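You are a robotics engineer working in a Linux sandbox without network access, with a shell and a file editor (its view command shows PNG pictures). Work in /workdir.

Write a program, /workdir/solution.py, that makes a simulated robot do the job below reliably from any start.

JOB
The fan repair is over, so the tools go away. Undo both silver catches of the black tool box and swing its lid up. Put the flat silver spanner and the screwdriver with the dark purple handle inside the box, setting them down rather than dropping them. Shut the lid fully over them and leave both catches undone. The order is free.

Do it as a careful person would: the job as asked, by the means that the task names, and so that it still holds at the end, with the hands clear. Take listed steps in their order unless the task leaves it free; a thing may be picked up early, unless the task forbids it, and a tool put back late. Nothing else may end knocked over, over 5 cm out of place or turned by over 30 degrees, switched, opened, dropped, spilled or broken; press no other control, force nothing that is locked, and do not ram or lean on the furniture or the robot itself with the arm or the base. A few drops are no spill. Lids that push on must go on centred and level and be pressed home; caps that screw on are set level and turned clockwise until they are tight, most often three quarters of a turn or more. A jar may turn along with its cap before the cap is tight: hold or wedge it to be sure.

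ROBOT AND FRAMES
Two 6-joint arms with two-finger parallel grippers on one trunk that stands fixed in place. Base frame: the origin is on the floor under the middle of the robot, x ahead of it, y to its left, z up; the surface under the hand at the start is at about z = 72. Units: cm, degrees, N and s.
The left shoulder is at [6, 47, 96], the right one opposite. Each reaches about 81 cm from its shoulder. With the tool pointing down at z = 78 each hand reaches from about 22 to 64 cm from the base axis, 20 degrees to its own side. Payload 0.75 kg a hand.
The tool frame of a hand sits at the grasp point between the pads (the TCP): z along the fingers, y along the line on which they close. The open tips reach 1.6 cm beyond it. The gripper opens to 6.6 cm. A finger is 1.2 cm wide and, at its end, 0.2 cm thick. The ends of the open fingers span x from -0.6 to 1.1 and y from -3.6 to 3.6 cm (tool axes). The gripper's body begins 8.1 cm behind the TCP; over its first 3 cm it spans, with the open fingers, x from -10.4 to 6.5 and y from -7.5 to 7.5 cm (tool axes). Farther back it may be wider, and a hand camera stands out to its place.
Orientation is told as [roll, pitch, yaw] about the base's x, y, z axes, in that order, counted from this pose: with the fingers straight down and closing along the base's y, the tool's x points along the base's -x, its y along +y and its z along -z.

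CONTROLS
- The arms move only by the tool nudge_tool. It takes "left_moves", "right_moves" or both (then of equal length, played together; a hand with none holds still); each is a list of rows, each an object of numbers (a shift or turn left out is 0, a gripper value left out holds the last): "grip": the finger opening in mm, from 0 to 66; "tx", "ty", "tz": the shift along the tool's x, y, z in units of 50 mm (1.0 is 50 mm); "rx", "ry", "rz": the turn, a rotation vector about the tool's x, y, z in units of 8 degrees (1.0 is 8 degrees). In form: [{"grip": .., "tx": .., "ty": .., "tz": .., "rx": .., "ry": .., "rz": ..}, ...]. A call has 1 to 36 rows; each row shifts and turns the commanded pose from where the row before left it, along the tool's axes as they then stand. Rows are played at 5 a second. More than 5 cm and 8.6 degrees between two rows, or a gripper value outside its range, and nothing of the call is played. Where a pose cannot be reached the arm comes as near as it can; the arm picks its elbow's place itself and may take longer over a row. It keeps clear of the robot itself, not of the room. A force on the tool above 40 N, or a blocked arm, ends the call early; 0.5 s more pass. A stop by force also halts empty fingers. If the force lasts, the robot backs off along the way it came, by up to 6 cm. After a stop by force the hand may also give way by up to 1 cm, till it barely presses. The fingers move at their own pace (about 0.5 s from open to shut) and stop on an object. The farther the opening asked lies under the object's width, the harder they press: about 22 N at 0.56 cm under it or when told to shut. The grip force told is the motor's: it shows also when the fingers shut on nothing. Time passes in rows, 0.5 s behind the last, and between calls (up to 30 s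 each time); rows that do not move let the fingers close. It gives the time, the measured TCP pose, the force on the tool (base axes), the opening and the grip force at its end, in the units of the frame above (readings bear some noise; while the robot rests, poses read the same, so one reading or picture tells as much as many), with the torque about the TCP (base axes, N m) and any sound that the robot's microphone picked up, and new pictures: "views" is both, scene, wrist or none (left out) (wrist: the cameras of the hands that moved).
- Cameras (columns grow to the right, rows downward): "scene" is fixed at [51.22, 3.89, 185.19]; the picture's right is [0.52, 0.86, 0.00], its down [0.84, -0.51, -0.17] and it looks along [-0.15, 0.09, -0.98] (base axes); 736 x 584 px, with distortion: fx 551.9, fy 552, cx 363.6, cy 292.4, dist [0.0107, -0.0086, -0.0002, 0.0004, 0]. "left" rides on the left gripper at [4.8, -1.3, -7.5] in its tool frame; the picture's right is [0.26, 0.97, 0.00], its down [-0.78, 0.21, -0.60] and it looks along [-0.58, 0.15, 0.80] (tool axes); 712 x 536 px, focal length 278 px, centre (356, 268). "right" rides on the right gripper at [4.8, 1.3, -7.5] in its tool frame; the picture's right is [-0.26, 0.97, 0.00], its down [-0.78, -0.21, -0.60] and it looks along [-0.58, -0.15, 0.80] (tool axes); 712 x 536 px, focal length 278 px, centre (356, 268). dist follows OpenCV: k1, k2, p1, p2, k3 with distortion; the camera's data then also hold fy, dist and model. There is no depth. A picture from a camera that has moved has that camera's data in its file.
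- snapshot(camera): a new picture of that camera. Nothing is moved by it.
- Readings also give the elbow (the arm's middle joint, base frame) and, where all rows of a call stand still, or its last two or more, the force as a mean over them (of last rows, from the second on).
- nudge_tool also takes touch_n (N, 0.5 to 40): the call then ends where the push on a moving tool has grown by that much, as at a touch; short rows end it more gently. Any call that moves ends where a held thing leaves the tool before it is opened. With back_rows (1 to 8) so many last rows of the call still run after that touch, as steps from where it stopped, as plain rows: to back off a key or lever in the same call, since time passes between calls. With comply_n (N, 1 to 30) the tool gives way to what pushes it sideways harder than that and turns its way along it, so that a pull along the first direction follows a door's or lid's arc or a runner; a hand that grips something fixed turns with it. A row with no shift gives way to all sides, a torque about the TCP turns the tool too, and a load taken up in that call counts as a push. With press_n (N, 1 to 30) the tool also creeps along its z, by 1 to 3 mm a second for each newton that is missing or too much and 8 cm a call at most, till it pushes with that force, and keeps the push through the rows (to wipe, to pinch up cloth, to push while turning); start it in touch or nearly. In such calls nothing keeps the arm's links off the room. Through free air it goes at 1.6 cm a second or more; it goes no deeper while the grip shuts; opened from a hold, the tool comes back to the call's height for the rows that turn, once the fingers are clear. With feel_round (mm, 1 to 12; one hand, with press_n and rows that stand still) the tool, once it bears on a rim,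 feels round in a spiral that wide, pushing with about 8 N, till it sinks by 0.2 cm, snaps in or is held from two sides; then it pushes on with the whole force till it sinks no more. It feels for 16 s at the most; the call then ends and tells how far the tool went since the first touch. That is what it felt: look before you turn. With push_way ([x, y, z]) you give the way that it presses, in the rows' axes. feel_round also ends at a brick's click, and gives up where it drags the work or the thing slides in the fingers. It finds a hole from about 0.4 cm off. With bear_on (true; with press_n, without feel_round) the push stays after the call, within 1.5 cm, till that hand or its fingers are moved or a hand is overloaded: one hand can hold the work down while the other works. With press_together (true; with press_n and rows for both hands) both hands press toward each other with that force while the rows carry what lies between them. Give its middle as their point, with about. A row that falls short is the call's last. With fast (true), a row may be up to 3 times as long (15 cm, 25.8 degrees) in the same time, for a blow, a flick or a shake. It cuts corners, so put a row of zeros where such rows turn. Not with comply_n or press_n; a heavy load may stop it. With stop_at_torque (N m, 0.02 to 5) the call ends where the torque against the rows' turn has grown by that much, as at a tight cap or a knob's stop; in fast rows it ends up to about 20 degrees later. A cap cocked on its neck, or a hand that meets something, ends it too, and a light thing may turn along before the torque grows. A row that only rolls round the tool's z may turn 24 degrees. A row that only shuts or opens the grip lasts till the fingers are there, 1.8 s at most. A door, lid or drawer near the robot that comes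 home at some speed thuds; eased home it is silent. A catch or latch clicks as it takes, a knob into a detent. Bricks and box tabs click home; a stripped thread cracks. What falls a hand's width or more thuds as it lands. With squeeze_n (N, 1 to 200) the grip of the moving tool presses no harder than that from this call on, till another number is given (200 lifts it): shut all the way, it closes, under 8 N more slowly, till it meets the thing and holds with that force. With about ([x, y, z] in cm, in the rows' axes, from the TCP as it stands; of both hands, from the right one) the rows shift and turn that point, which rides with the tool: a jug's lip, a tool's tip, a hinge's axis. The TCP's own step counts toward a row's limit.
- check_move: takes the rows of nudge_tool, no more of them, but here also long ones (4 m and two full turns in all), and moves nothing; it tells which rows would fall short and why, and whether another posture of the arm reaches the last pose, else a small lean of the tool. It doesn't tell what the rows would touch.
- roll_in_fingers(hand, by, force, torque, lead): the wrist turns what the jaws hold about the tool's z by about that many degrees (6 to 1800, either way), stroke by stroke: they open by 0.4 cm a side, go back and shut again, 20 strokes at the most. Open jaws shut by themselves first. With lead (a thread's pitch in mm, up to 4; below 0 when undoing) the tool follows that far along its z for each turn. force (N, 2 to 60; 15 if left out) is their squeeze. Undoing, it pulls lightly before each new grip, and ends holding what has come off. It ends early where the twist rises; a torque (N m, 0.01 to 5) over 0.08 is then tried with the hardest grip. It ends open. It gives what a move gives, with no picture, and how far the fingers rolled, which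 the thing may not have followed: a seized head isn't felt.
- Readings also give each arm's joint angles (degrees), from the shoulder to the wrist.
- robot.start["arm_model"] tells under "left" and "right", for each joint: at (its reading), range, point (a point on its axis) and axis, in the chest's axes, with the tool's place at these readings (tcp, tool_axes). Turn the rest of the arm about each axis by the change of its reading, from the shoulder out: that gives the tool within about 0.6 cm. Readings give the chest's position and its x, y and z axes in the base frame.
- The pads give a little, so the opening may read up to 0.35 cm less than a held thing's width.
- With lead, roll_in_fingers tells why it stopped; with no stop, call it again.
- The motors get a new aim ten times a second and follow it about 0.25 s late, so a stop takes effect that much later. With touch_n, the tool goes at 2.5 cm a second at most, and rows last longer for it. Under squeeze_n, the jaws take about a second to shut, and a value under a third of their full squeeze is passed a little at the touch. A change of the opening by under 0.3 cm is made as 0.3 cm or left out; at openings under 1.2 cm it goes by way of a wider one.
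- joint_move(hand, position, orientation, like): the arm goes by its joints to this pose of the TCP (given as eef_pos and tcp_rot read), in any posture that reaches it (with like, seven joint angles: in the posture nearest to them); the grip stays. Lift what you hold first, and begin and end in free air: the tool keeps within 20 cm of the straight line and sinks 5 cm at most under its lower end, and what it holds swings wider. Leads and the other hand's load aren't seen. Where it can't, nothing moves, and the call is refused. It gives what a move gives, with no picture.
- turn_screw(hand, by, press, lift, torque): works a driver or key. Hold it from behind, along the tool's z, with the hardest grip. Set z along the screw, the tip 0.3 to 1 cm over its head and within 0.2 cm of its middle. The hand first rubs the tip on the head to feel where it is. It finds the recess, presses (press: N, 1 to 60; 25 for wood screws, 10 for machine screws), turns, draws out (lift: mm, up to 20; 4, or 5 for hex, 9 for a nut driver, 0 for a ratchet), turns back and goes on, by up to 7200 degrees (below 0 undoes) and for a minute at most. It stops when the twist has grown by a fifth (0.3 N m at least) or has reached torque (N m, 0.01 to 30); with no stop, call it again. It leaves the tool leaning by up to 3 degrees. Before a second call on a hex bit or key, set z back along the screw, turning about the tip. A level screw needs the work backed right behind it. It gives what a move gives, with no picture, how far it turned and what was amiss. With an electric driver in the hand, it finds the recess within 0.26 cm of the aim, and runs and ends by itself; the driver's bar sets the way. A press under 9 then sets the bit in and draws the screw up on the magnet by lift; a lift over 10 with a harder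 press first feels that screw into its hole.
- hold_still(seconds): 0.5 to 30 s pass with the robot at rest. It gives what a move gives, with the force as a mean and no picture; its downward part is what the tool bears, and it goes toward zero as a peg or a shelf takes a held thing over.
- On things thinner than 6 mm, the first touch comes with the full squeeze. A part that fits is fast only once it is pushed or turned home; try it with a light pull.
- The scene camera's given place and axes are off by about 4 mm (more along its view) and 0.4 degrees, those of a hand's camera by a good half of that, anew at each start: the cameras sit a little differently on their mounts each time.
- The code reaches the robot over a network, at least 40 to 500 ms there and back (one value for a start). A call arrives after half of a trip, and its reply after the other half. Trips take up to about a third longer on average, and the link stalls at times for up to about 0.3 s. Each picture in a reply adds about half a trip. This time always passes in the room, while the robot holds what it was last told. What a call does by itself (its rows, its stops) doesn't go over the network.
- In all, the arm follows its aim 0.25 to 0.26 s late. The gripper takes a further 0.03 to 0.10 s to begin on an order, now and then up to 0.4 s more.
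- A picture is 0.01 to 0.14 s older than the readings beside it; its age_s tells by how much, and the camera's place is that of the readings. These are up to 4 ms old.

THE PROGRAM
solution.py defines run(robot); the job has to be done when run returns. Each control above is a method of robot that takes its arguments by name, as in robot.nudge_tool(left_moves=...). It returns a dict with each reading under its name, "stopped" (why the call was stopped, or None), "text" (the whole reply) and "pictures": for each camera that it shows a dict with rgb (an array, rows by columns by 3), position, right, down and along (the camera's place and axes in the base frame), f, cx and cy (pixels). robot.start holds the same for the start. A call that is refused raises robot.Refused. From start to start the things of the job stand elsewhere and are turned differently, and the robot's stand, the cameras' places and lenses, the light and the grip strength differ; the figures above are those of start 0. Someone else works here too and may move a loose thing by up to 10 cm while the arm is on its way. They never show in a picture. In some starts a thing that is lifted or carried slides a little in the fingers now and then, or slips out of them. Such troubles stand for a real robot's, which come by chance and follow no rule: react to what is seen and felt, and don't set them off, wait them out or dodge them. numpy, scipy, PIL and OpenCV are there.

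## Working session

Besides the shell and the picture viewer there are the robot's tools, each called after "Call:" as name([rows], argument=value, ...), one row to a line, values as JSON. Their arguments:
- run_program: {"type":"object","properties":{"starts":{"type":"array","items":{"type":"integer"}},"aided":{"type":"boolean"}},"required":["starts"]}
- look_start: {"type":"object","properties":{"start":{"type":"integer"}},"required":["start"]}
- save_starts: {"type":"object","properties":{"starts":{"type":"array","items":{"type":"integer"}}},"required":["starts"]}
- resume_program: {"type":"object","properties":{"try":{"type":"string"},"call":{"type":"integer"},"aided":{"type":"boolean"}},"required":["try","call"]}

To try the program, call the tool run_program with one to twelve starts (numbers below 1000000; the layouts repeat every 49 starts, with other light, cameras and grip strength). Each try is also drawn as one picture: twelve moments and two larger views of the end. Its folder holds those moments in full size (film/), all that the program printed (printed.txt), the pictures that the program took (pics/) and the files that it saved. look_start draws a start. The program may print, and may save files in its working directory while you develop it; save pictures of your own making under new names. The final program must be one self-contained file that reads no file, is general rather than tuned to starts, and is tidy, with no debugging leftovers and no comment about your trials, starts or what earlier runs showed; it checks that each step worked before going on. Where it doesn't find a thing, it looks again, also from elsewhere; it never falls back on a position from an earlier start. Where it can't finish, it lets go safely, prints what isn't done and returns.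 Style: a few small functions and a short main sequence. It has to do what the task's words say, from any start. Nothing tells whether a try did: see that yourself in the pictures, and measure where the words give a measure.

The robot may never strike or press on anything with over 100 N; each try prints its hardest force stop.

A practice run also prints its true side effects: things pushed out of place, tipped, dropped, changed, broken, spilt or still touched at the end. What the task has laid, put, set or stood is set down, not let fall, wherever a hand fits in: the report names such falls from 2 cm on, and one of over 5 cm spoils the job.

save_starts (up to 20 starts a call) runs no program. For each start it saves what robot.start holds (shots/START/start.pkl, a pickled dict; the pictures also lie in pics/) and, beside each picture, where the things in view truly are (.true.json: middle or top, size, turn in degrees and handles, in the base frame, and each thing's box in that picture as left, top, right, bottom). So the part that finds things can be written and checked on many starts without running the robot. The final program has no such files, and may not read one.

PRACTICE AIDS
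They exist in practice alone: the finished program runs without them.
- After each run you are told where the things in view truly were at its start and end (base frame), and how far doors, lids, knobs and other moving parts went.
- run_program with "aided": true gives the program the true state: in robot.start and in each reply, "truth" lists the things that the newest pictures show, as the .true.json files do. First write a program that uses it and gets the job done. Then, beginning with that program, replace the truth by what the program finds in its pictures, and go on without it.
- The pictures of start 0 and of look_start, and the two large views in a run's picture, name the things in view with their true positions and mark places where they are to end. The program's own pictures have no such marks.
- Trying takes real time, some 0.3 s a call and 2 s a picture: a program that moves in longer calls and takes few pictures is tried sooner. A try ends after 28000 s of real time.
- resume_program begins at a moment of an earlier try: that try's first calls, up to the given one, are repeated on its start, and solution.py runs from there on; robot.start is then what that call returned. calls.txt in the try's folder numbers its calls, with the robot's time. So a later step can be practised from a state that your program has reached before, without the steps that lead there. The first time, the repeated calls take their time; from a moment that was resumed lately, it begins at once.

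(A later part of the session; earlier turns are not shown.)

```bash
cd /workdir; cat src/p1.py
```

```text
"""Put the spanner and the screwdriver away in the tool box. Units: cm and degrees."""
import itertools

import cv2
import numpy as np
from scipy.ndimage import map_coordinates
from scipy.spatial.transform import Rotation

X, Y, Z = 0, 1, 2
TABLE = 72.0


class Unfinished(Exception):
    """A step of the job could not be done."""


# ---------------------------------------------------------------- geometry

def shift(x=0.0, y=0.0, z=0.0):
    """Translations as 4x4 matrices; the arguments broadcast."""
    offset = np.stack(np.broadcast_arrays(x, y, z), -1)
    pose = np.tile(np.eye(4), offset.shape[:-1] + (1, 1))
    pose[..., :3, 3] = offset
    return pose


def rot(axis, angle):
    """Rotations about X, Y or Z as 4x4 matrices."""
    i, j = (axis + 1) % 3, (axis + 2) % 3
    pose = np.tile(np.eye(4), np.shape(angle) + (1, 1))
    pose[..., i, i] = pose[..., j, j] = np.cos(np.radians(angle))
    pose[..., j, i] = np.sin(np.radians(angle))
    pose[..., i, j] = -pose[..., j, i]
    return pose


def small_pose(values):
    return shift(*values[:3]) @ rot(X, values[3]) @ rot(Y, values[4]) @ rot(Z, values[5])


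def place(pose, points):
    """Points (n, 3) of a frame, seen from outside it."""
    return np.asarray(points, float) @ np.swapaxes(pose[..., :3, :3], -1, -2) + pose[..., None, :3, 3]


def unit(vectors):
    return vectors / np.linalg.norm(vectors, axis=-1, keepdims=True)


def angle_of(y, x):
    return np.degrees(np.arctan2(y, x))


def wrapped(angle):
    return (angle + 180) % 360 - 180


def step_size(step):
    """Length of a motion in cm, 2.5 degrees of turn counting as 1 cm."""
    turn = np.degrees(np.arccos(np.clip((np.trace(step, axis1=-2, axis2=-1) - 2) / 2, -1, 1)))
    return np.maximum(np.linalg.norm(step[..., :3, 3], axis=-1), turn / 2.5)


def fraction(step, share):
    part = shift(*share * step[:3, 3])
    part[:3, :3] = Rotation.from_rotvec(share * Rotation.from_matrix(step[:3, :3]).as_rotvec()).as_matrix()
    return part


def resampled(points, lengths):
    """Evenly spaced points on a polyline, at most one unit of the given segment lengths apart."""
    along = np.r_[0, np.cumsum(lengths + 1e-6)]
    stops = np.linspace(0, along[-1], int(along[-1]) + 2)
    return np.stack([np.interp(stops, along, column) for column in points.T], -1)


def grid(*axes):
    """All combinations of the given values, one flat array per axis."""
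    return [a.ravel() for a in np.meshgrid(*axes, indexing="ij")]


def choices(*axes):
    """Like grid, as columns that broadcast against the steps of a path."""
    return [column[:, None] for column in grid(*axes)]


inverse = np.linalg.inv

# ---------------------------------------------------------------- the arms

LOWEST = np.array([-45, -55, 27, -168, 12, -168])
HIGHEST = np.array([95, 66, 150, 168, 121, 168])
HAND_LENGTH, TIP = 19.97, 1.6


def link_poses(side, q):
    """Frames of the upper arm, the forearm and the tool; side is 1 (right) or -1 (left)."""
    q = np.moveaxis(np.asarray(q, float), -1, 0)
    upper = shift(6, -47 * side, 96) @ rot(Z, side * q[0]) @ rot(Y, q[1])
    fore = upper @ shift(5.95, 0, 30) @ rot(Y, q[2])
    wrist = fore @ shift(z=30) @ rot(Z, side * q[3]) @ rot(Y, q[4]) @ rot(Z, side * q[5])
    return upper, fore, wrist @ shift(z=HAND_LENGTH)


def joints_for(side, tool):
    """Joint angles that give these tool poses; NaN where there are none."""
    x, y, z = np.moveaxis((tool @ shift(z=-HAND_LENGTH))[..., :3, 3] - [6, -47 * side, 96], -1, 0)
    upper, kink = np.hypot(5.95, 30), angle_of(5.95, 30)
    bend = np.arccos(np.clip((x * x + y * y + z * z - upper ** 2 - 900) / (60 * upper), -1, 1))
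    waist, elbow = angle_of(y, x), np.degrees(bend) + kink
    shoulder = angle_of(np.hypot(x, y), z) - angle_of(30 * np.sin(bend), upper + 30 * np.cos(bend)) - kink
    rest = rot(Y, -shoulder - elbow) @ rot(Z, -waist) @ tool
    q = np.stack([side * waist, shoulder, elbow, side * angle_of(rest[..., 1, 2], rest[..., 0, 2]),
                  np.degrees(np.arccos(np.clip(rest[..., 2, 2], -1, 1))),
                  side * angle_of(rest[..., 2, 1], -rest[..., 2, 0])], -1)
    return np.where(((q >= LOWEST) & (q <= HIGHEST)).all(-1, keepdims=True), q, np.nan)


def gravity_load(q):
    """Rough gravity torque on each joint, in N m."""
    _, shoulder, elbow, roll, pitch, _ = np.moveaxis(np.radians(q), -1, 0)
    fore = shoulder + elbow
    hand = np.sin(fore) * np.cos(pitch) + np.cos(fore) * np.cos(roll) * np.sin(pitch)
    at_elbow = 3.3 * np.sin(fore) + 0.65 * hand
    at_shoulder = at_elbow + 5.7 * np.sin(shoulder) + 1.1 * np.cos(shoulder)
    return at_shoulder[..., None] * np.eye(6)[1] + at_elbow[..., None] * np.eye(6)[2]


def servo_lag(q, way):
    """How far the command leads the joints while they move the given way (-1 to 1)."""
    load = gravity_load(q)
    return way * ([0.15, 0.5, 0.25, 0.25, 0.27, 0.18] + 0.09 * abs(load)) - load * [0, 0.22, 0.13, 0, 0, 0]


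class Arm:
    """One arm, moved in true joint angles: reading errors and joint friction are made up for."""

    def __init__(self, robot, hand):
        self.robot, self.hand, self.side = robot, hand, 1 if hand == "right" else -1
        self.errors = np.zeros(14)      # joint offsets (6), sag (2), camera mount (6)
        self.reply, self.heard = robot.start, ""
        self.command, self.way = self.tool, np.zeros(6)
        self.grip = 6.6

    @property
    def reading(self):
        return np.delete(self.reply[self.hand + "_joint angles"], 2)

    @property
    def gap(self):
        return self.reply[self.hand + "_finger_gap"]

    @property
    def joints(self):
        return self.corrected(self.reading, self.errors)

    @property
    def tool(self):
        return link_poses(self.side, self.joints)[2]

    @staticmethod
    def corrected(reading, errors):
        return reading + errors[:6] + gravity_load(reading) * np.r_[0, errors[6:8], 0, 0, 0]

    def camera_pose(self, reading, errors):
        mount = shift(4.8, 1.3 * self.side, -7.5) @ rot(Z, 90 + 14.83 * self.side) @ rot(X, -36.65)
        return link_poses(self.side, self.corrected(reading, errors))[2] @ small_pose(errors[8:]) @ mount

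    def follow(self, path, grips=None, pace=2.5, free=True, **options):
        """Go through joint waypoints, about pace cm a row. Tells whether the arm got through."""
        grips = np.r_[self.grip, np.broadcast_to(self.grip if grips is None else grips, len(path))]
        points = np.c_[np.vstack([self.joints, path]), grips]
        points = resampled(points, abs(np.diff(points, axis=0)).max(1) / 2)
        tools = link_poses(self.side, points[:, :6])[2]
        steps = np.maximum(step_size(inverse(tools[:-1]) @ tools[1:]), abs(np.diff(points, axis=0)).max(1) / 3)
        points = resampled(points, steps / pace)
        for first in range(0, len(points) - 1, 32):
            if not self.play(points[first:first + 33], free, **(options if first + 33 >= len(points) else {})):
                return False
        return True

    def play(self, points, free, **options):
        """One call of the robot; in free air its reply also corrects the tracked command."""
        rows = []
        for before, point in zip(points, points[1:]):
            q = point[:6]
            self.way = np.clip(self.way + (q - before[:6]) / 0.12, -1, 1)
            goal = link_poses(self.side, 2 * q - self.corrected(q, self.errors) + servo_lag(q, self.way))[2]
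            step = inverse(self.command) @ goal
            step = fraction(step, min(1, 3.3 / (step_size(step) + 1e-9)))
            self.command = self.command @ step
            turn = Rotation.from_matrix(step[:3, :3]).as_rotvec(degrees=True)
            values = np.r_[step[:3, 3] / 5, turn / 8, np.clip(10 * point[6], 0, 66)]
            rows.append(dict(zip(("tx", "ty", "tz", "rx", "ry", "rz", "grip"), values.tolist())))
        self.grip = points[-1, 6]
        self.reply = self.robot.nudge_tool(**{self.hand + "_moves": rows + [{}] * 2}, **options)
        self.heard += "".join(line for line in self.reply["text"].splitlines() if "heard" in line)
        if self.reply["stopped"]:
            self.command, self.way = link_poses(self.side, self.reading)[2], np.zeros(6)
            return False
        slip = inverse(self.command) @ link_poses(self.side, self.reading + servo_lag(self.reading, self.way))[2]
        if free:
            self.command = self.command @ fraction(slip, 0.8 * min(1, 1.5 / (step_size(slip) + 1e-9)))
        return step_size(slip) < 4

    def settle(self, q, within=0.12):
        """Home in on a joint pose in free air."""
        goal = link_poses(self.side, q)[2]
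        for _ in range(4):
            if np.linalg.norm(place(self.tool, [[0, 0, TIP]]) - place(goal, [[0, 0, TIP]])) < within:
                break
            self.follow([q])


# ---------------------------------------------------------------- keeping clear

def hand_shape(gap, fingers=5):
    """Balls (x, y, z, radius) that cover the hand, in the tool frame; fewer finger sections leave out the tips."""
    balls = [(0, 0, z, 3.6) for z in (-13, -17, -20)] + [(5, 0, -8, 2.0), (-8, 0, -10.5, 2.6), (-7, 0, -13, 3.2)]
    balls += [(x, y, -9.8, 1.8) for x in (-1.2, 1.2) for y in (-5.9, -3, 0, 3, 5.9)]
    for back, thick, half in ((8, 2.4, 3.3), (6, 2.4, 3.0), (3.5, 1.6, 1.9), (1.5, 0.8, 1.1), (0.15, 0.3, 0.6))[:fingers]:
        balls += [(0.2 + i * (half - thick / 2), j * (gap + thick) / 2, TIP - back, thick / 2)
                  for i in (-1, 1) for j in (-1, 1)]
    return np.array(balls)


def block(frame, low, high):
    """An obstacle: the inverse of its centre's pose, and its half sizes."""
    low, high = np.array(low, float), np.array(high, float)
    return inverse(frame @ shift(*(low + high) / 2)), (high - low) / 2


def distance(blocks, points):
    """Distance of points (..., n, 3) from the nearest obstacle."""
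    nearest = np.inf
    for to_block, half in blocks:
        out = abs(place(to_block, points)) - half
        nearest = np.minimum(nearest, np.linalg.norm(np.maximum(out, 0), axis=-1) + np.minimum(out.max(-1), 0))
    return nearest


def clearance(side, q, shape, blocks):
    """Least room between the obstacles and the arm with this hand shape; -9 out of reach."""
    _, fore, tool = link_poses(side, q)
    points = np.concatenate([place(tool, shape[:, :3]), place(fore, [(0, 0, z) for z in range(0, 30, 5)])], -2)
    return np.nan_to_num((distance(blocks, points) - np.r_[shape[:, 3], [3.8] * 6]).min(-1), nan=-9)


ROBOT = [block(np.eye(4), (-30, -60, 78), (18, 60, 83.5)), block(np.eye(4), (-25, -8, 78), (-8, 8, 200))]
WALLS = [block(np.eye(4), (-50, -120, 0), (150, -76, 200)), block(np.eye(4), (-50, 85, 0), (150, 120, 200))]


def table_top(height=0.0):
    return [block(np.eye(4), (-50, -120, 0), (150, 120, TABLE + height))]


def route(arm, goal, shape, blocks, room=3.0):
    """Joint waypoints to the goal that keep the room asked for, or as much as the ends have."""
    start, rng = arm.joints, np.random.default_rng(0)
    at_start, at_goal = clearance(arm.side, [start, goal], shape, blocks)
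    share = np.linspace(0, 1, 33)[1:-1]
    needed = np.minimum(room, np.minimum(at_start + 12 * share, at_goal + 12 * (1 - share))) - 0.3
    for spread in (0, 8, 16, 16, 30, 30, 45):
        vias = np.array([2 * start + goal, start + 2 * goal]) / 3
        vias = vias + spread * (rng.normal(size=(150, 1, 6)) + 0.6 * rng.normal(size=(150, 2, 6)))
        vias = np.clip(vias[:150 if spread else 1], LOWEST, HIGHEST)
        ways = np.concatenate([np.tile(start, (len(vias), 1, 1)), vias, np.tile(goal, (len(vias), 1, 1))], 1)
        weights = np.maximum(1 - abs(3 * share[:, None] - np.arange(4)), 0)
        clear = (clearance(arm.side, weights @ ways, shape, blocks) >= needed).all(1)
        if clear.any():
            return ways[clear][np.linalg.norm(np.diff(ways[clear], axis=1), axis=2).sum(1).argmin(), 1:]
    raise Unfinished(f"no free way for the {arm.hand} arm")


def travel(arm, goal, blocks, grip=None, load=(), **options):
    """Move through free air to a joint pose."""
    shape = np.vstack([hand_shape(arm.gap), hand_shape(arm.gap if grip is None else grip), *load])
    for pace in (2.5, 1.2, 1.2):
        if arm.follow(route(arm, goal, shape, blocks), grip, pace, **options):
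            return
    raise Unfinished(f"the {arm.hand} arm is held up on its way")


def best_path(arms, tools, shape, blocks, room, cost=0.0):
    """The easiest of these tool paths (paths, poses, 4, 4) that keeps the room: (cost, arm, index, joint path)."""
    best = np.inf, None, None, None
    for arm in arms:
        q = joints_for(arm.side, tools)
        strain = np.maximum(1 - np.minimum(q - LOWEST, HIGHEST - q) / [10, 10, 20, 20, 20, 20], 0).sum(-1).max(-1)
        jump = abs(np.diff(q, axis=1)).max((1, 2))
        costs = np.where(jump < 30, cost + 2 * strain + jump / 30, np.inf)
        able = np.flatnonzero(costs < best[0])
        spare = (clearance(arm.side, q[able], shape, blocks) - room).min(-1)
        costs[able] += np.where(spare < 0, np.inf, np.maximum(1.5 - spare, 0))
        if costs.min() < best[0]:
            best = costs.min(), arm, costs.argmin(), q[costs.argmin()]
    return best
```

```bash
cd /workdir; cat src/p2.py
```

```text
# ---------------------------------------------------------------- pictures

class View:
    """A picture; a hand's picture keeps the arm and its joint readings."""

    def __init__(self, picture, arm=None):
        self.arm, self.reading = arm, arm and arm.reading
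        self.rgb = picture["rgb"]
        self.lens = np.array([[picture["f"], 0, picture["cx"] - 0.5],
                              [0, picture.get("fy", picture["f"]), picture["cy"] - 0.5], [0, 0, 1]])
        if "dist" in picture:
            self.rgb = cv2.undistort(self.rgb, self.lens, np.array(picture["dist"]))
        self.told = shift(*picture["position"])
        self.told[:3, :3] = np.column_stack([picture["right"], picture["down"], picture["along"]])
        self.pose = arm.camera_pose(arm.reading, arm.errors) if arm else self.told
        self.logs = np.log(cv2.GaussianBlur(self.rgb.astype(np.float32), (0, 0), 0.7) + 4)
        self.warmth, self.light = self.logs[..., 0] - self.logs[..., 2], self.logs.mean(-1)

    def pixels(self, points):
        seen = place(inverse(self.pose), points) @ self.lens.T
        return seen[..., :2] / np.maximum(seen[..., 2:], 1e-3)

    def rays(self, pixels):
        return unit(np.c_[pixels, np.ones(len(pixels))] @ inverse(self.lens).T)

    def unhidden(self, pixels):
        """Which pixels the open fingers leave free."""
        return (pixels[..., 1] < 175) | (abs(pixels[..., 0] - 356) < 70) | (self.arm is None)

    def sample(self, image, pixels):
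        """Values at these pixels; NaN outside the picture and on the fingers."""
        values = map_coordinates(image, [pixels[..., 1], pixels[..., 0]], order=1, cval=np.nan)
        return np.where(self.unhidden(pixels), values, np.nan)


def fit(misses, values, sigmas, tolerance, means):
    """Two robust Gauss-Newton steps; misses beyond the tolerance count less and less."""
    for _ in range(2):
        now = misses(values)
        weights = 1 / np.hypot(tolerance, now) / np.sqrt(2)
        slopes = np.array([misses(values + 1e-3 * step) - now for step in np.diag(sigmas)]) * weights / 1e-3
        pull = slopes @ (weights * now) + (values - means) / sigmas
        values = values - sigmas * np.linalg.solve(slopes @ slopes.T + np.eye(len(values)), pull)
    return values


def turned(poses, vectors):
    return (poses[..., :3, :3] @ vectors[..., None])[..., 0]


def joined(parts):
    return [np.concatenate(column) for column in zip(*parts)]


# ---------------------------------------------------------------- finding the box

HINGE = shift(-10.7, 0, 84.4)       # in the box's frame: x out of its front, z the height
BODY_PROFILE = [(0.8, 72), (0, 84.3)]       # (inset from 40 x 21 cm, height)
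LID_PROFILE = [(0, 84.4), (0.4, 88.5), (0.56, 89.1), (1.0, 89.54), (1.6, 89.7)]
SHUT, OPEN = 0, 105
CATCH_PIVOT, CATCH_SPACING = shift(10.7, 0, 82.3), 11.2


def flat_pose(values):
    return shift(values[0], values[1]) @ rot(Z, values[2])


def lid_swing(angle):
    """The motion of the lid in the box's frame."""
    return HINGE @ rot(Y, -np.asarray(angle)) @ inverse(HINGE)


def outline(eye, lid, count):
    """Points on the box's silhouette from an eye (box frame), their edges' directions and outward normals."""
    parts = []
    for swing, profile in [(0, BODY_PROFILE), (lid, LID_PROFILE)] if lid else [(0, BODY_PROFILE[:1] + LID_PROFILE)]:
        rings = place(lid_swing(swing), [[(i * (10.5 - inset), j * (20 - inset), z)
                                          for i, j in ((1, 1), (-1, 1), (-1, -1), (1, -1))] for inset, z in profile])
        starts, edges = rings.reshape(-1, 3), (np.roll(rings, 1, axis=1) - rings).reshape(-1, 3)
        normals = unit(np.cross(starts - eye, edges))
        normals *= np.sign(normals @ (eye - starts.mean(0)))[:, None]
        outer = (normals @ (starts - eye).T).max(1) < 1e-6
        parts += [(starts[outer] + share * edges[outer], edges[outer], normals[outer])
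                  for share in np.linspace(0.14, 0.86, count)]
    return joined(parts)


def find_edges(view, box, lid, reach):
    """Look across the outline for the step from box to background: points, directions and the rays that saw them."""
    points, edges, normals = outline(place(inverse(box), view.pose[None, :3, 3])[0], lid, 24)
    pixels = view.pixels(place(box, points))
    across = unit(view.pixels(place(box, points + 0.05 * normals)) - pixels)
    steps = np.arange(-reach - 1, reach + 1.1, 0.25)
    profile = view.sample(view.warmth + 0.3 * view.light, pixels[:, None] + steps[:, None] * across[:, None])
    rise = np.nan_to_num(profile[:, 8:] - profile[:, :-8])
    seen = rise.max(1) > 0.14
    return points[seen], edges[seen], view.rays(pixels + steps[4:-4][rise.argmax(1), None] * across)[seen]


def edge_misses(cameras, points, edges, rays):
    """By how many pixels the rays pass the box's edges, for cameras in the box's frame."""
    return 278 * (unit(np.cross(turned(cameras, rays), edges)) * unit(points - cameras[..., :3, 3])).sum(1)


def find_box(view, lid, near, spread, turn):
    """The box as (x, y, heading) around a guess in a scene picture, and the share of its outline that shows."""
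    x, y = grid(near[0] + np.arange(-spread, spread + 1), near[1] + np.arange(-spread, spread + 1))
    best = -np.inf, None
    for heading in near[2] + np.arange(-turn, turn + 1, 3):
        eye = place(inverse(flat_pose((*near[:2], heading))), view.pose[None, :3, 3])[0]
        points, _, normals = outline(eye, lid, 6)
        outside, inside = (view.sample(view.warmth + 0.3 * view.light,
                                       view.pixels(place(flat_pose((x, y, heading)), points + out * normals)))
                           for out in (0.9, -0.9))
        score = np.clip(np.nan_to_num(outside - inside) / 0.35, -0.3, 1).mean(1)
        best = max(best, (score.max(), (x[score.argmax()], y[score.argmax()], heading)), key=lambda pair: pair[0])
    box = np.array(best[1], float)
    for reach in (6, 4, 2, 2):
        found = find_edges(view, flat_pose(box), lid, reach)
        box = fit(lambda at: edge_misses(inverse(flat_pose(at)) @ view.pose, *found), box, np.ones(3), reach / 8, box)
    return box, best[0]


def catch_shine(views, box):
    """How much brighter than the wall beside them the places of the shut catches look."""
    shines = [0.0]
    for view, y in itertools.product(views, (-CATCH_SPACING, CATCH_SPACING)):
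        spots = place(flat_pose(box), [(11.7, y, 84), (10.5, y / 2, 83), (10.5, y * 1.5, 83)])
        if unit(view.pose[:3, 3] - spots[0]) @ flat_pose(box)[:3, 0] > 0.35:
            light = view.sample(view.light, view.pixels(spots))
            shines.append(light[0] - light[1:].max())
    return np.nanmedian(shines)


# ---------------------------------------------------------------- calibration

ARM_SIGMAS = np.r_[1, 0.6, 0.6, 4, 1.5, 2, 0.04, 0.1, [0.25] * 3, [0.3] * 3]
SCENE_SIGMAS = np.r_[0.4, 0.4, 0.8, [0.4] * 3]


def features(view):
    """SIFT features as rays and descriptors."""
    grey = (255 * (cv2.cvtColor(view.rgb, cv2.COLOR_RGB2GRAY) / 255) ** 0.6).astype(np.uint8)
    spots, looks = cv2.SIFT_create(2000, contrastThreshold=0.012).detectAndCompute(grey, None)
    pixels = np.array([spot.pt for spot in spots]) - 0.25
    keep = view.unhidden(pixels)
    return view.rays(pixels[keep]), np.sqrt(looks / looks.sum(1, keepdims=True))[keep]


def matches(views):
    """Pairs of rays to the same spot: first views, their rays, second views, their rays."""
    found, poses, pairs = [features(view) for view in views], np.array([view.pose for view in views]), []
    for i, j in zip(*np.triu_indices(len(views), 1)):
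        gaps = np.sqrt(np.maximum(2 - 2 * found[i][1] @ found[j][1].T, 0))
        best, two = gaps.argmin(1), np.partition(gaps, 1, axis=1)
        sure = (two[:, 0] < 0.78 * two[:, 1]) & (gaps.argmin(0)[best] == np.arange(len(best)))
        pair = np.full(sure.sum(), i), found[i][0][sure], np.full(sure.sum(), j), found[j][0][best[sure]]
        near = abs(ray_misses(poses, *pair)) < 50
        pairs.append([column[near & (near.sum() >= 8)] for column in pair])
    return joined(pairs)


def ray_misses(poses, i, first, j, second):
    """By how many pixels matched rays pass each other."""
    base, first, second = unit(poses[i, :3, 3] - poses[j, :3, 3]), turned(poses[i], first), turned(poses[j], second)
    across = np.cross(base, first), np.cross(base, second)
    return 278 * (across[0] * second).sum(1) / np.sqrt((across[0] ** 2 + across[1] ** 2).sum(1))


def calibrate(arms, views, scene, box):
    """Fit both arms' errors, the scene camera's and the box's place to all pictures.

    The views come arm by arm. Gives the scene camera's pose, the box and the median miss in pixels."""
    readings = [np.reshape([view.reading for view in views if view.arm is arm], (-1, 6)) for arm in arms]
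    pairs, views = matches(views), views + [scene]

    def cameras(values):
        hands = [arm.camera_pose(*known) for arm, *known in zip(arms, readings, values[:28].reshape(2, 14))]
        return np.concatenate(hands + [[scene.told @ small_pose(values[28:34])]])

    def misses(values):
        poses = cameras(values)
        in_box = inverse(flat_pose(values[34:])) @ poses
        return np.r_[ray_misses(poses, *pairs), edge_misses(in_box[seen_by], *edges)]

    values = means = np.r_[np.zeros(34), box]
    for tolerance, reach in ((12, 0), (6, 0), (3, 0), (1.5, 0), (0.8, 0), (4, 16), (2, 8), (1, 4), (0.6, 2.5), (0.5, 2.5)):
        for view, pose in zip(views, cameras(values)):
            view.pose = pose
        found = [find_edges(view, flat_pose(values[34:]), SHUT, reach) for view in (views if reach else [scene])]
        edges = joined(found)
        seen_by = np.repeat(np.arange(-len(found), 0), [len(part[0]) for part in found])
        values = fit(misses, values, np.r_[ARM_SIGMAS, ARM_SIGMAS, SCENE_SIGMAS, 2, 2, 2], tolerance, means)
    arms[0].errors, arms[1].errors = values[:28].reshape(2, 14)
    for view, pose in zip(views, cameras(values)):
        view.pose = pose
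    return values[34:], np.median(abs(misses(values)))
```

```bash
cd /workdir; cat src/p3.py src/p5.py; cat dev/util.py dev/e11.py
```

```text
# ---------------------------------------------------------------- paths at the box

DOWN = rot(Y, 180)
PAD = shift(0.25, 0, TIP)       # the middle between the fingertips' ends


def box_blocks(box, lid, catches=()):
    """The box's walls, its lid with the handle, and the undone catches, as obstacles."""
    blocks = [block(box @ rot(Z, turn), (out - 0.8, -half, TABLE), (out, half, 84.3))
              for turn, out, half in ((0, 10.5, 20), (90, 20, 10.5), (180, 10.5, 20), (270, 20, 10.5))]
    blocks += [block(box @ shift(y=side * CATCH_SPACING), (10.5, -1.9, 80), (15.6, 1.9, 82.5)) for side in catches]
    if lid is not None:
        blocks += [block(box @ lid_swing(lid), (-10.2, -19.8, 84.4), (10.2, 19.8, 89.7)),
                   block(box @ lid_swing(lid), (-1.1, -8, 89.7), (1.1, 8, 91.7))]
    return blocks


def keyframes(*rows):
    """The columns of a table of key poses, with steps put in between."""
    return resampled(np.array(rows, float), np.full(len(rows) - 1, 2.0 - 1e-3)).T


def catch_paths(box, side):
    """Shut fingertips slide down the lid behind a catch's tab and lever it out and down."""
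    out, up, late = np.array([(1.2, 8.5, 0), (0.3, 6.6, 0), (-0.1, 5.3, 0), (-0.1, 4.3, 0), (0.2, 3.2, 0), (1.5, 2.7, 0.3),
                              (2.7, 1.9, 0.6), (3.6, 0.5, 1), (3.9, -1.3, 1), (4.1, 1.5, 1), (4.1, 5, 1), (3.5, 9, 1)]).T
    tilt, more, last_lean, roll, twist = choices(np.arange(-30, 31, 10), [0, 4, 8], [-5, 0, 5, 12], [90, -90], [-30, 0, 30])
    lean = (4 + abs(tilt) / 5 + more) * (1 - late) + last_lean * late
    tips = box @ CATCH_PIVOT @ shift(out, side * CATCH_SPACING, up) @ rot(X, tilt) @ rot(Y, lean)
    cost = abs(tilt) / 30 + (8 - more) / 4 + (12 - last_lean) / 20 + abs(twist) / 60
    return tips @ rot(Z, roll + late * twist) @ DOWN @ inverse(PAD), cost.ravel()


def rim_paths(box):
    """One finger lifts the lid by its lip and props it; past half way the jaws pinch its front wall."""
    angle, out, up, depth, turn, gap = keyframes(
        (0, 4, -0.7, 0, -12, 6.6), (0, -0.3, -0.7, 0, -12, 6.6), (1, -0.3, 0, 0, -12, 6.6), (5, -0.4, 0, 0, -10, 6.6),
        (14, -0.3, 0, 2.5, 0, 6.6), (25, -0.3, 0, 3, 16, 6.6), (36, -0.3, 0, 3, 33, 6.6), (47, -0.3, 0, 3, 50, 6),
        (58, -0.3, 0, 3, 68, 2.6), (63, -0.3, 0, 3, 84, 0.4), (73, -0.3, 0, 3, 84, 0.4), (83, -0.3, 0, 3, 84, 0.4),
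        (93, -0.3, 0, 3, 84, 0.4), (103, -0.3, 0, 3, 84, 0.4), (103, -0.3, 0, -3.5, 84, 0.4))
    yaw, last_yaw, spot, roll = choices(np.arange(-45, 46, 15), np.arange(-45, 46, 15), [-15, -7, 0, 7, 15], [0, 180])
    cost = abs(yaw) / 45 + abs(last_yaw) / 90 + abs(spot) / 10
    yaw = yaw + (last_yaw - yaw) * np.minimum(angle / 63, 1)
    touch = box @ lid_swing(angle) @ shift(10.5 + out, spot * np.interp(angle, (25, 58), (0, 1)), 84.4 + up) @ rot(Y, turn)
    tips = touch @ shift(0.6 * abs(np.sin(np.radians(yaw))) - depth, 0, gap / 2) @ rot(Z, yaw)
    return tips @ rot(Y, -90) @ rot(Z, 90 + roll) @ inverse(PAD), cost.ravel(), angle, gap


def handle_paths(box, motions):
    """The jaws come down on the carry handle, take it through the motions (box frame) and draw back."""
    tilt, lean, spot, roll = choices(np.arange(-50, 51, 10), [0, 10, 20], [-4, 0, 4], [90, -90])
    cost = abs(tilt) / 100 + lean / 15 + abs(spot) / 20
    back = np.r_[6, np.zeros(len(motions)), 3]
    motions = np.concatenate([motions[:1], motions, motions[-1:]])
    grasp = box @ motions @ shift(0, spot, 91.2) @ rot(Y, lean) @ shift(z=0.6 * abs(np.sin(np.radians(tilt))) + lean / 50 - 1.1)
    return grasp @ rot(X, tilt) @ shift(z=back) @ rot(Z, roll) @ DOWN @ inverse(PAD), cost.ravel()


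def lookouts(arm, box, blocks, count=10, trials=4000):
    """A short tour of varied joint poses whose camera sees the box past the fingers."""
    rng = np.random.default_rng(1)
    x, y, around, slant, away, roll = rng.uniform((-6, -14, 0, 0, 24, 0), (6, 14, 360, 1, 42, 360), (trials, 6)).T
    cameras = box @ shift(x, y, 89) @ rot(Z, around) @ rot(Y, 180 - 60 * slant ** 0.5) @ shift(z=-away)
    mount = inverse(arm.tool) @ arm.camera_pose(arm.reading, arm.errors)
    q = joints_for(arm.side, cameras @ rot(Z, roll) @ rot(X, -22) @ inverse(mount))
    q = q[(clearance(arm.side, q, hand_shape(6.6), blocks) > 6) & (q[:, 2] > 42)][:4 * count]
    if len(q) < count:
        return []
    gaps = np.linalg.norm((q[:, None] - q) / [0.6, 0.8, 1, 1.2, 1, 2.5], axis=2)
    chosen = [np.linalg.norm(q - arm.joints, axis=1).argmin()]
    while len(chosen) < count:
        chosen.append(gaps[chosen].min(0).argmax())
    tour = [chosen.pop(0)]
    while chosen:
        tour.append(chosen.pop(np.linalg.norm(q[chosen] - q[tour[-1]], axis=1).argmin()))
    return q[tour]


# ---------------------------------------------------------------- the job

PARKED = np.array([-15, -20, 91, 0, 109, -15.0])


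class Bench:
    """The robot and what it knows of the box."""

    def __init__(self, robot):
        self.robot, self.arms = robot, [Arm(robot, "left"), Arm(robot, "right")]
        self.scene_pose = None
        self.box, self.home, self.lid, self.undone = None, None, SHUT, []

    def blocks(self, clutter=3.5, with_lid=True, box=None):
        blocks = ROBOT + WALLS + table_top(clutter)
        if self.box is None:
            return blocks + table_top(22)
        return blocks + box_blocks(flat_pose(self.box if box is None else box), self.lid if with_lid else None, self.undone)

    def park(self, but=None):
        for arm in self.arms:
            if arm is not but and abs(arm.joints - PARKED).max() > 10:
                travel(arm, PARKED, self.blocks())

    def scene(self):
        view = View(self.robot.snapshot(camera="scene")["pictures"]["scene"])
        view.pose = view.told if self.scene_pose is None else self.scene_pose
        return view

    def box_moved(self):
        """Look at the box again, with the arms out of the way if in doubt. Tells how far it has moved."""
        box, share = find_box(self.scene(), self.lid, self.box, 12, 30)
        if share < 0.3 or corner_shift(box, self.box) > 1.5:
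            self.park()
            box, share = find_box(self.scene(), self.lid, self.box, 12, 30)
            if share < 0.3:
                raise Unfinished("the tool box is lost from sight")
        moved, self.box = corner_shift(box, self.box), box
        return moved

    def approach(self, planner, grip):
        """Bring an arm to the start of the planner's path; plan anew while the box has been moved."""
        for _ in range(5):
            _, arm, _, path = planner()
            if arm is None:
                raise Unfinished("the tool box is out of reach")
            self.park(but=arm)
            travel(arm, path[0], self.blocks(), grip)
            if self.box_moved() < 0.3 and abs(arm.joints - path[0]).max() < 10:
                return arm, path
        raise Unfinished("the tool box does not stay in its place")


def corner_shift(first, second):
    corners = [(10, 20, 0), (-10, -20, 0), (10, -20, 0)]
    return np.linalg.norm(place(flat_pose(first), corners) - place(flat_pose(second), corners), axis=1).max()


def survey(bench):
    """Find the box, tell its front from its back, and calibrate arms and cameras on it."""
    for _ in range(3):
        bench.park()
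        bench.box, share = find_box(bench.scene(), SHUT, (50, -5, 180), 30, 90)
        if share < 0.3:
            continue
        views = []
        for arm in bench.arms:
            for q in lookouts(arm, flat_pose(bench.box), bench.blocks(12)):
                travel(arm, q, bench.blocks(12), 6.6, views="wrist")
                views.append(View(arm.reply["pictures"][arm.hand], arm))
            travel(arm, PARKED, bench.blocks(12))
        if bench.box_moved() > 0.5:
            continue
        scene = bench.scene()
        box, miss = calibrate(bench.arms, views, scene, bench.box)
        if miss < 1.5:
            box[2] -= 180 * (catch_shine(views, box) < 0.25)
            bench.box, bench.home, bench.scene_pose = box, box, scene.pose
            return
    raise Unfinished("the tool box was not found")


def catch_plan(bench, side, box=None):
    tools, cost = catch_paths(flat_pose(bench.box if box is None else box), side)
    return best_path(bench.arms, tools, hand_shape(0, 2), bench.blocks(box=box), 0.2, cost)


def undo_catch(bench, side):
    for _ in range(3):
        arm, path = bench.approach(lambda: catch_plan(bench, side), 0)
        arm.follow(path[:2], pace=1)
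        arm.settle(path[1])
        arm.heard = ""
        if not arm.follow(path[2:], pace=0.6, free=False):
            arm.follow(path[-3:], pace=1, free=False)
        if "click" in arm.heard:
            bench.undone.append(side)
            return
    raise Unfinished("a catch did not come undone")



import pickle
np.set_printoptions(precision=2, suppress=True, linewidth=190)
def truth(r): return {x['name']:x for x in r['truth']}
def true_box(th):
    l,r,p=[np.array(th[k]['pivot']) for k in ('left tool box catch','right tool box catch','tool box lid')]
    c=((l+r)/2+p)/2; a=(l-r)[:2]; n=((l+r)/2-p)[:2]
    return np.array([c[0],c[1],np.degrees(np.angle(complex(*n)+complex(*a)*1j))])
def save_state(b,name):
    pickle.dump(({k:v for k,v in vars(b).items() if k not in('robot','arms')},[{k:({kk:vv for kk,vv in v.items() if kk not in('pictures','truth')} if k=='reply' else v) for k,v in vars(a).items() if k!='robot'} for a in b.arms]),open(name+'.pkl','wb'))
    print('saved',name,'t',max(a.reply['t'] for a in b.arms))
def load_state(robot,name):
    b=Bench(robot); d,A=pickle.load(open(name,'rb')); vars(b).update(d)
    for a,x in zip(b.arms,A): vars(a).update(x)
    return b
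def state(r):
    if 'truth' not in r: return ''
    th=truth(r); return ' '.join([f"{k[:5] if 'catch' in k else 'lid'} {v['now']}" for k,v in th.items() if 'now' in v]+[f"{k[-5:]} {v['centre']} {v['yaw']} t{v['tilt']}" for k,v in th.items() if k in('tool box','spanner','cross-head screwdriver')])
def show(b,arm,tag,goal=None):
    B=inverse(flat_pose(b.box)); r=arm.reply
    tip=(B@arm.tool@PAD)[:3,3]; e='' if goal is None else tip-(B@link_poses(arm.side,goal)[2]@PAD)[:3,3]
    print(tag,arm.hand[0],'t',r['t'],'tip',tip,'err',e,'F',B[:3,:3]@r[arm.hand+'_force'],'gap',arm.gap,state(r),arm.heard,r['stopped'] or '')
def run(robot):
    b=Bench(robot); survey(b); print(b.box,true_box(truth(robot.start)),*[a.errors for a in b.arms],sep='\n'); save_state(b,'s1')
    for side in (-1,1):
        arm,path=b.approach(lambda: catch_plan(b,side),0)
        arm.follow(path[:2],pace=1); arm.settle(path[1]); show(b,arm,'above',path[1]); arm.heard=''
        for i in range(2,len(path)):
            arm.follow(path[i:i+1],pace=.6,free=False); show(b,arm,i,path[i])
        b.undone.append(side)
    b.park(); print(b.box_moved(),b.box); save_state(b,'s2')
    G={}
    def planner():
        T,c,G['ang'],G['gap']=rim_paths(flat_pose(b.box)); return best_path(b.arms,T,hand_shape(6.6,2),b.blocks(with_lid=False),.5,c)
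    arm,path=b.approach(planner,6.6); arm.settle(path[0]); arm.heard=''
    for i in range(1,len(path)):
        ok=arm.follow(path[i:i+1],0 if G['gap'][i]<.5 and i<len(path)-2 else 4 if G['gap'][i]<.5 else G['gap'][i],pace=.8,free=False,views='both' if i in(2,6,8,14,18,26) else 'none'); show(b,arm,'%d %.0f'%(i,G['ang'][i]),path[i])
        if not ok: break
    b.lid=OPEN; b.park(); v=b.scene(); print(find_box(v,OPEN,b.box,12,30),find_box(v,SHUT,b.box,12,30)); save_state(b,'s3')
```

Call:
run_program(starts=[4], aided=true)

```text
start 4: the program ran to its end; ended at 266 s after 102 calls; force stops 0; side effects: none; picture: runs/014_start4/film.png
truly, at the start (base frame, cm): left tool box catch middle [39.6, 6.2, 84.3], turned to 0.0 degrees (shut 0.0, open 100.0); right tool box catch middle [39.6, -16.2, 84.3], turned to 0.0 degrees (shut 0.0, open 100.0); tool box lid middle [50.8, -5.0, 88.7], turned to -0.0 degrees (shut 0.0, open 105.0); spanner middle [39.8, 20.7, 72.4], turned -7.0 degrees; tool box middle [50.9, -5.0, 78.1], turned -90.0 degrees; cross-head screwdriver middle [33.6, -0.7, 73.5], turned -71.0 degrees
truly, at the end (base frame, cm): left tool box catch middle [41.3, 6.8, 81.4], turned to 100.0 degrees (shut 0.0, open 100.0); right tool box catch middle [40.5, -15.6, 81.4], turned to 100.0 degrees (shut 0.0, open 100.0); tool box lid middle [53.3, -4.9, 88.7], turned to -0.0 degrees (shut 0.0, open 105.0); spanner middle [39.8, 20.7, 72.4], turned -7.0 degrees; tool box middle [53.4, -4.9, 78.1], turned -92.0 degrees; cross-head screwdriver middle [33.6, -0.7, 73.5], turned -71.0 degrees
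truly, parts that move: left tool box catch turns from 0 (shut) to 100 (open) degrees: 0 at the start, 0 to 100 on the way, 100 at the end; right tool box catch turns from 0 (shut) to 100 (open) degrees: 0 at the start, 0 to 100 on the way, 100 at the end; tool box lid turns from 0 (shut) to 105 (open) degrees: -0 at the start, -0 to 45.2 on the way, -0 at the end
0.8 -0.3 -9.5] gap 0.0 left  100.0 right 100.0 lid -0.0 anner [39.8, 20.7, 72.4] -7.0 t1 l box [53.4, -4.9, 78.1] -92.0 t0 river [33.6, -0.7, 73.5] -71.0 t0 heard: thud 
20 73 r t 243.5 tip [ -7.5    6.98 105.34] err [ 0.02 -0.02  0.18] F [  1.6  -1.3 -10.1] gap 0.0 left  100.0 right 100.0 lid -0.0 anner [39.8, 20.7, 72.4] -7.0 t1 l box [53.4, -4.9, 78.1] -92.0 t0 river [33.6, -0.7, 73.5] -71.0 t0 heard: thud 
21 78 r t 245.1 tip [ -9.34   6.96 105.78] err [ 0.   -0.04  0.43] F [ 1.6 -0.5 -7.7] gap 0.0 left  100.0 right 100.0 lid -0.0 anner [39.8, 20.7, 72.4] -7.0 t1 l box [53.4, -4.9, 78.1] -92.0 t0 river [33.6, -0.7, 73.5] -71.0 t0 heard: thud 
22 83 r t 246.9 tip [-11.13   7.07 105.86] err [0.05 0.07 0.47] F [13.53 10.76  1.2 ] gap 0.0 left  100.0 right 100.0 lid -0.0 anner [39.8, 20.7, 72.4] -7.0 t1 l box [53.4, -4.9, 78.1] -92.0 t0 river [33.6, -0.7, 73.5] -71.0 t0 heard: thud 
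23 88 r t 248.7 tip [-13.01   6.9  105.78] err [-0.01 -0.09  0.5 ] F [15.13 10.56  0.  ] gap 0.0 left  100.0 right 100.0 lid -0.0 anner [39.8, 20.7, 72.4] -7.0 t1 l box [53.4, -4.9, 78.1] -92.0 t0 river [33.6, -0.7, 73.5] -71.0 t0 heard: thud 
24 93 r t 250.7 tip [-14.79   6.9  105.59] err [ 0.02 -0.09  0.59] F [16.43 11.56 -0.3 ] gap 0.0 left  100.0 right 100.0 lid -0.0 anner [39.8, 20.7, 72.4] -7.0 t1 l box [53.4, -4.9, 78.1] -92.0 t0 river [33.6, -0.7, 73.5] -71.0 t0 heard: thud 
25 98 r t 253.1 tip [-16.46   6.84 105.16] err [ 0.13 -0.15  0.6 ] F [18.43 12.25 -1.7 ] gap 0.0 left  100.0 right 100.0 lid -0.0 anner [39.8, 20.7, 72.4] -7.0 t1 l box [53.4, -4.9, 78.1] -92.0 t0 river [33.6, -0.7, 73.5] -71.0 t0 heard: thud 
26 103 r t 255.4 tip [-18.26   6.87 104.65] err [ 0.07 -0.12  0.68] F [17.44 14.25 -0.4 ] gap 0.0 left  100.0 right 100.0 lid -0.0 anner [39.8, 20.7, 72.4] -7.0 t1 l box [53.4, -4.9, 78.1] -92.0 t0 river [33.6, -0.7, 73.5] -71.0 t0 heard: thud 
27 103 r t 257.6 tip [-15.21   7.03 105.36] err [0.05 0.04 0.32] F [-20.74 -15.34  -0.2 ] gap 3.97 left  100.0 right 100.0 lid -0.0 anner [39.8, 20.7, 72.4] -7.0 t1 l box [53.4, -4.9, 78.1] -92.0 t0 river [33.6, -0.7, 73.5] -71.0 t0 heard: thud 
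28 103 r t 259.4 tip [-12.24   7.14 106.36] err [-0.05  0.15  0.27] F [-18.74 -14.35  -1.2 ] gap 3.97 left  100.0 right 100.0 lid -0.0 anner [39.8, 20.7, 72.4] -7.0 t1 l box [53.4, -4.9, 78.1] -92.0 t0 river [33.6, -0.7, 73.5] -71.0 t0 heard: thud 
(array([ 54.21,  -5.43, 178.01]), np.float32(0.29830247)) (array([ 53.74,  -4.65, 177.9 ]), np.float32(0.7310281))
saved s3 t 265.6
```

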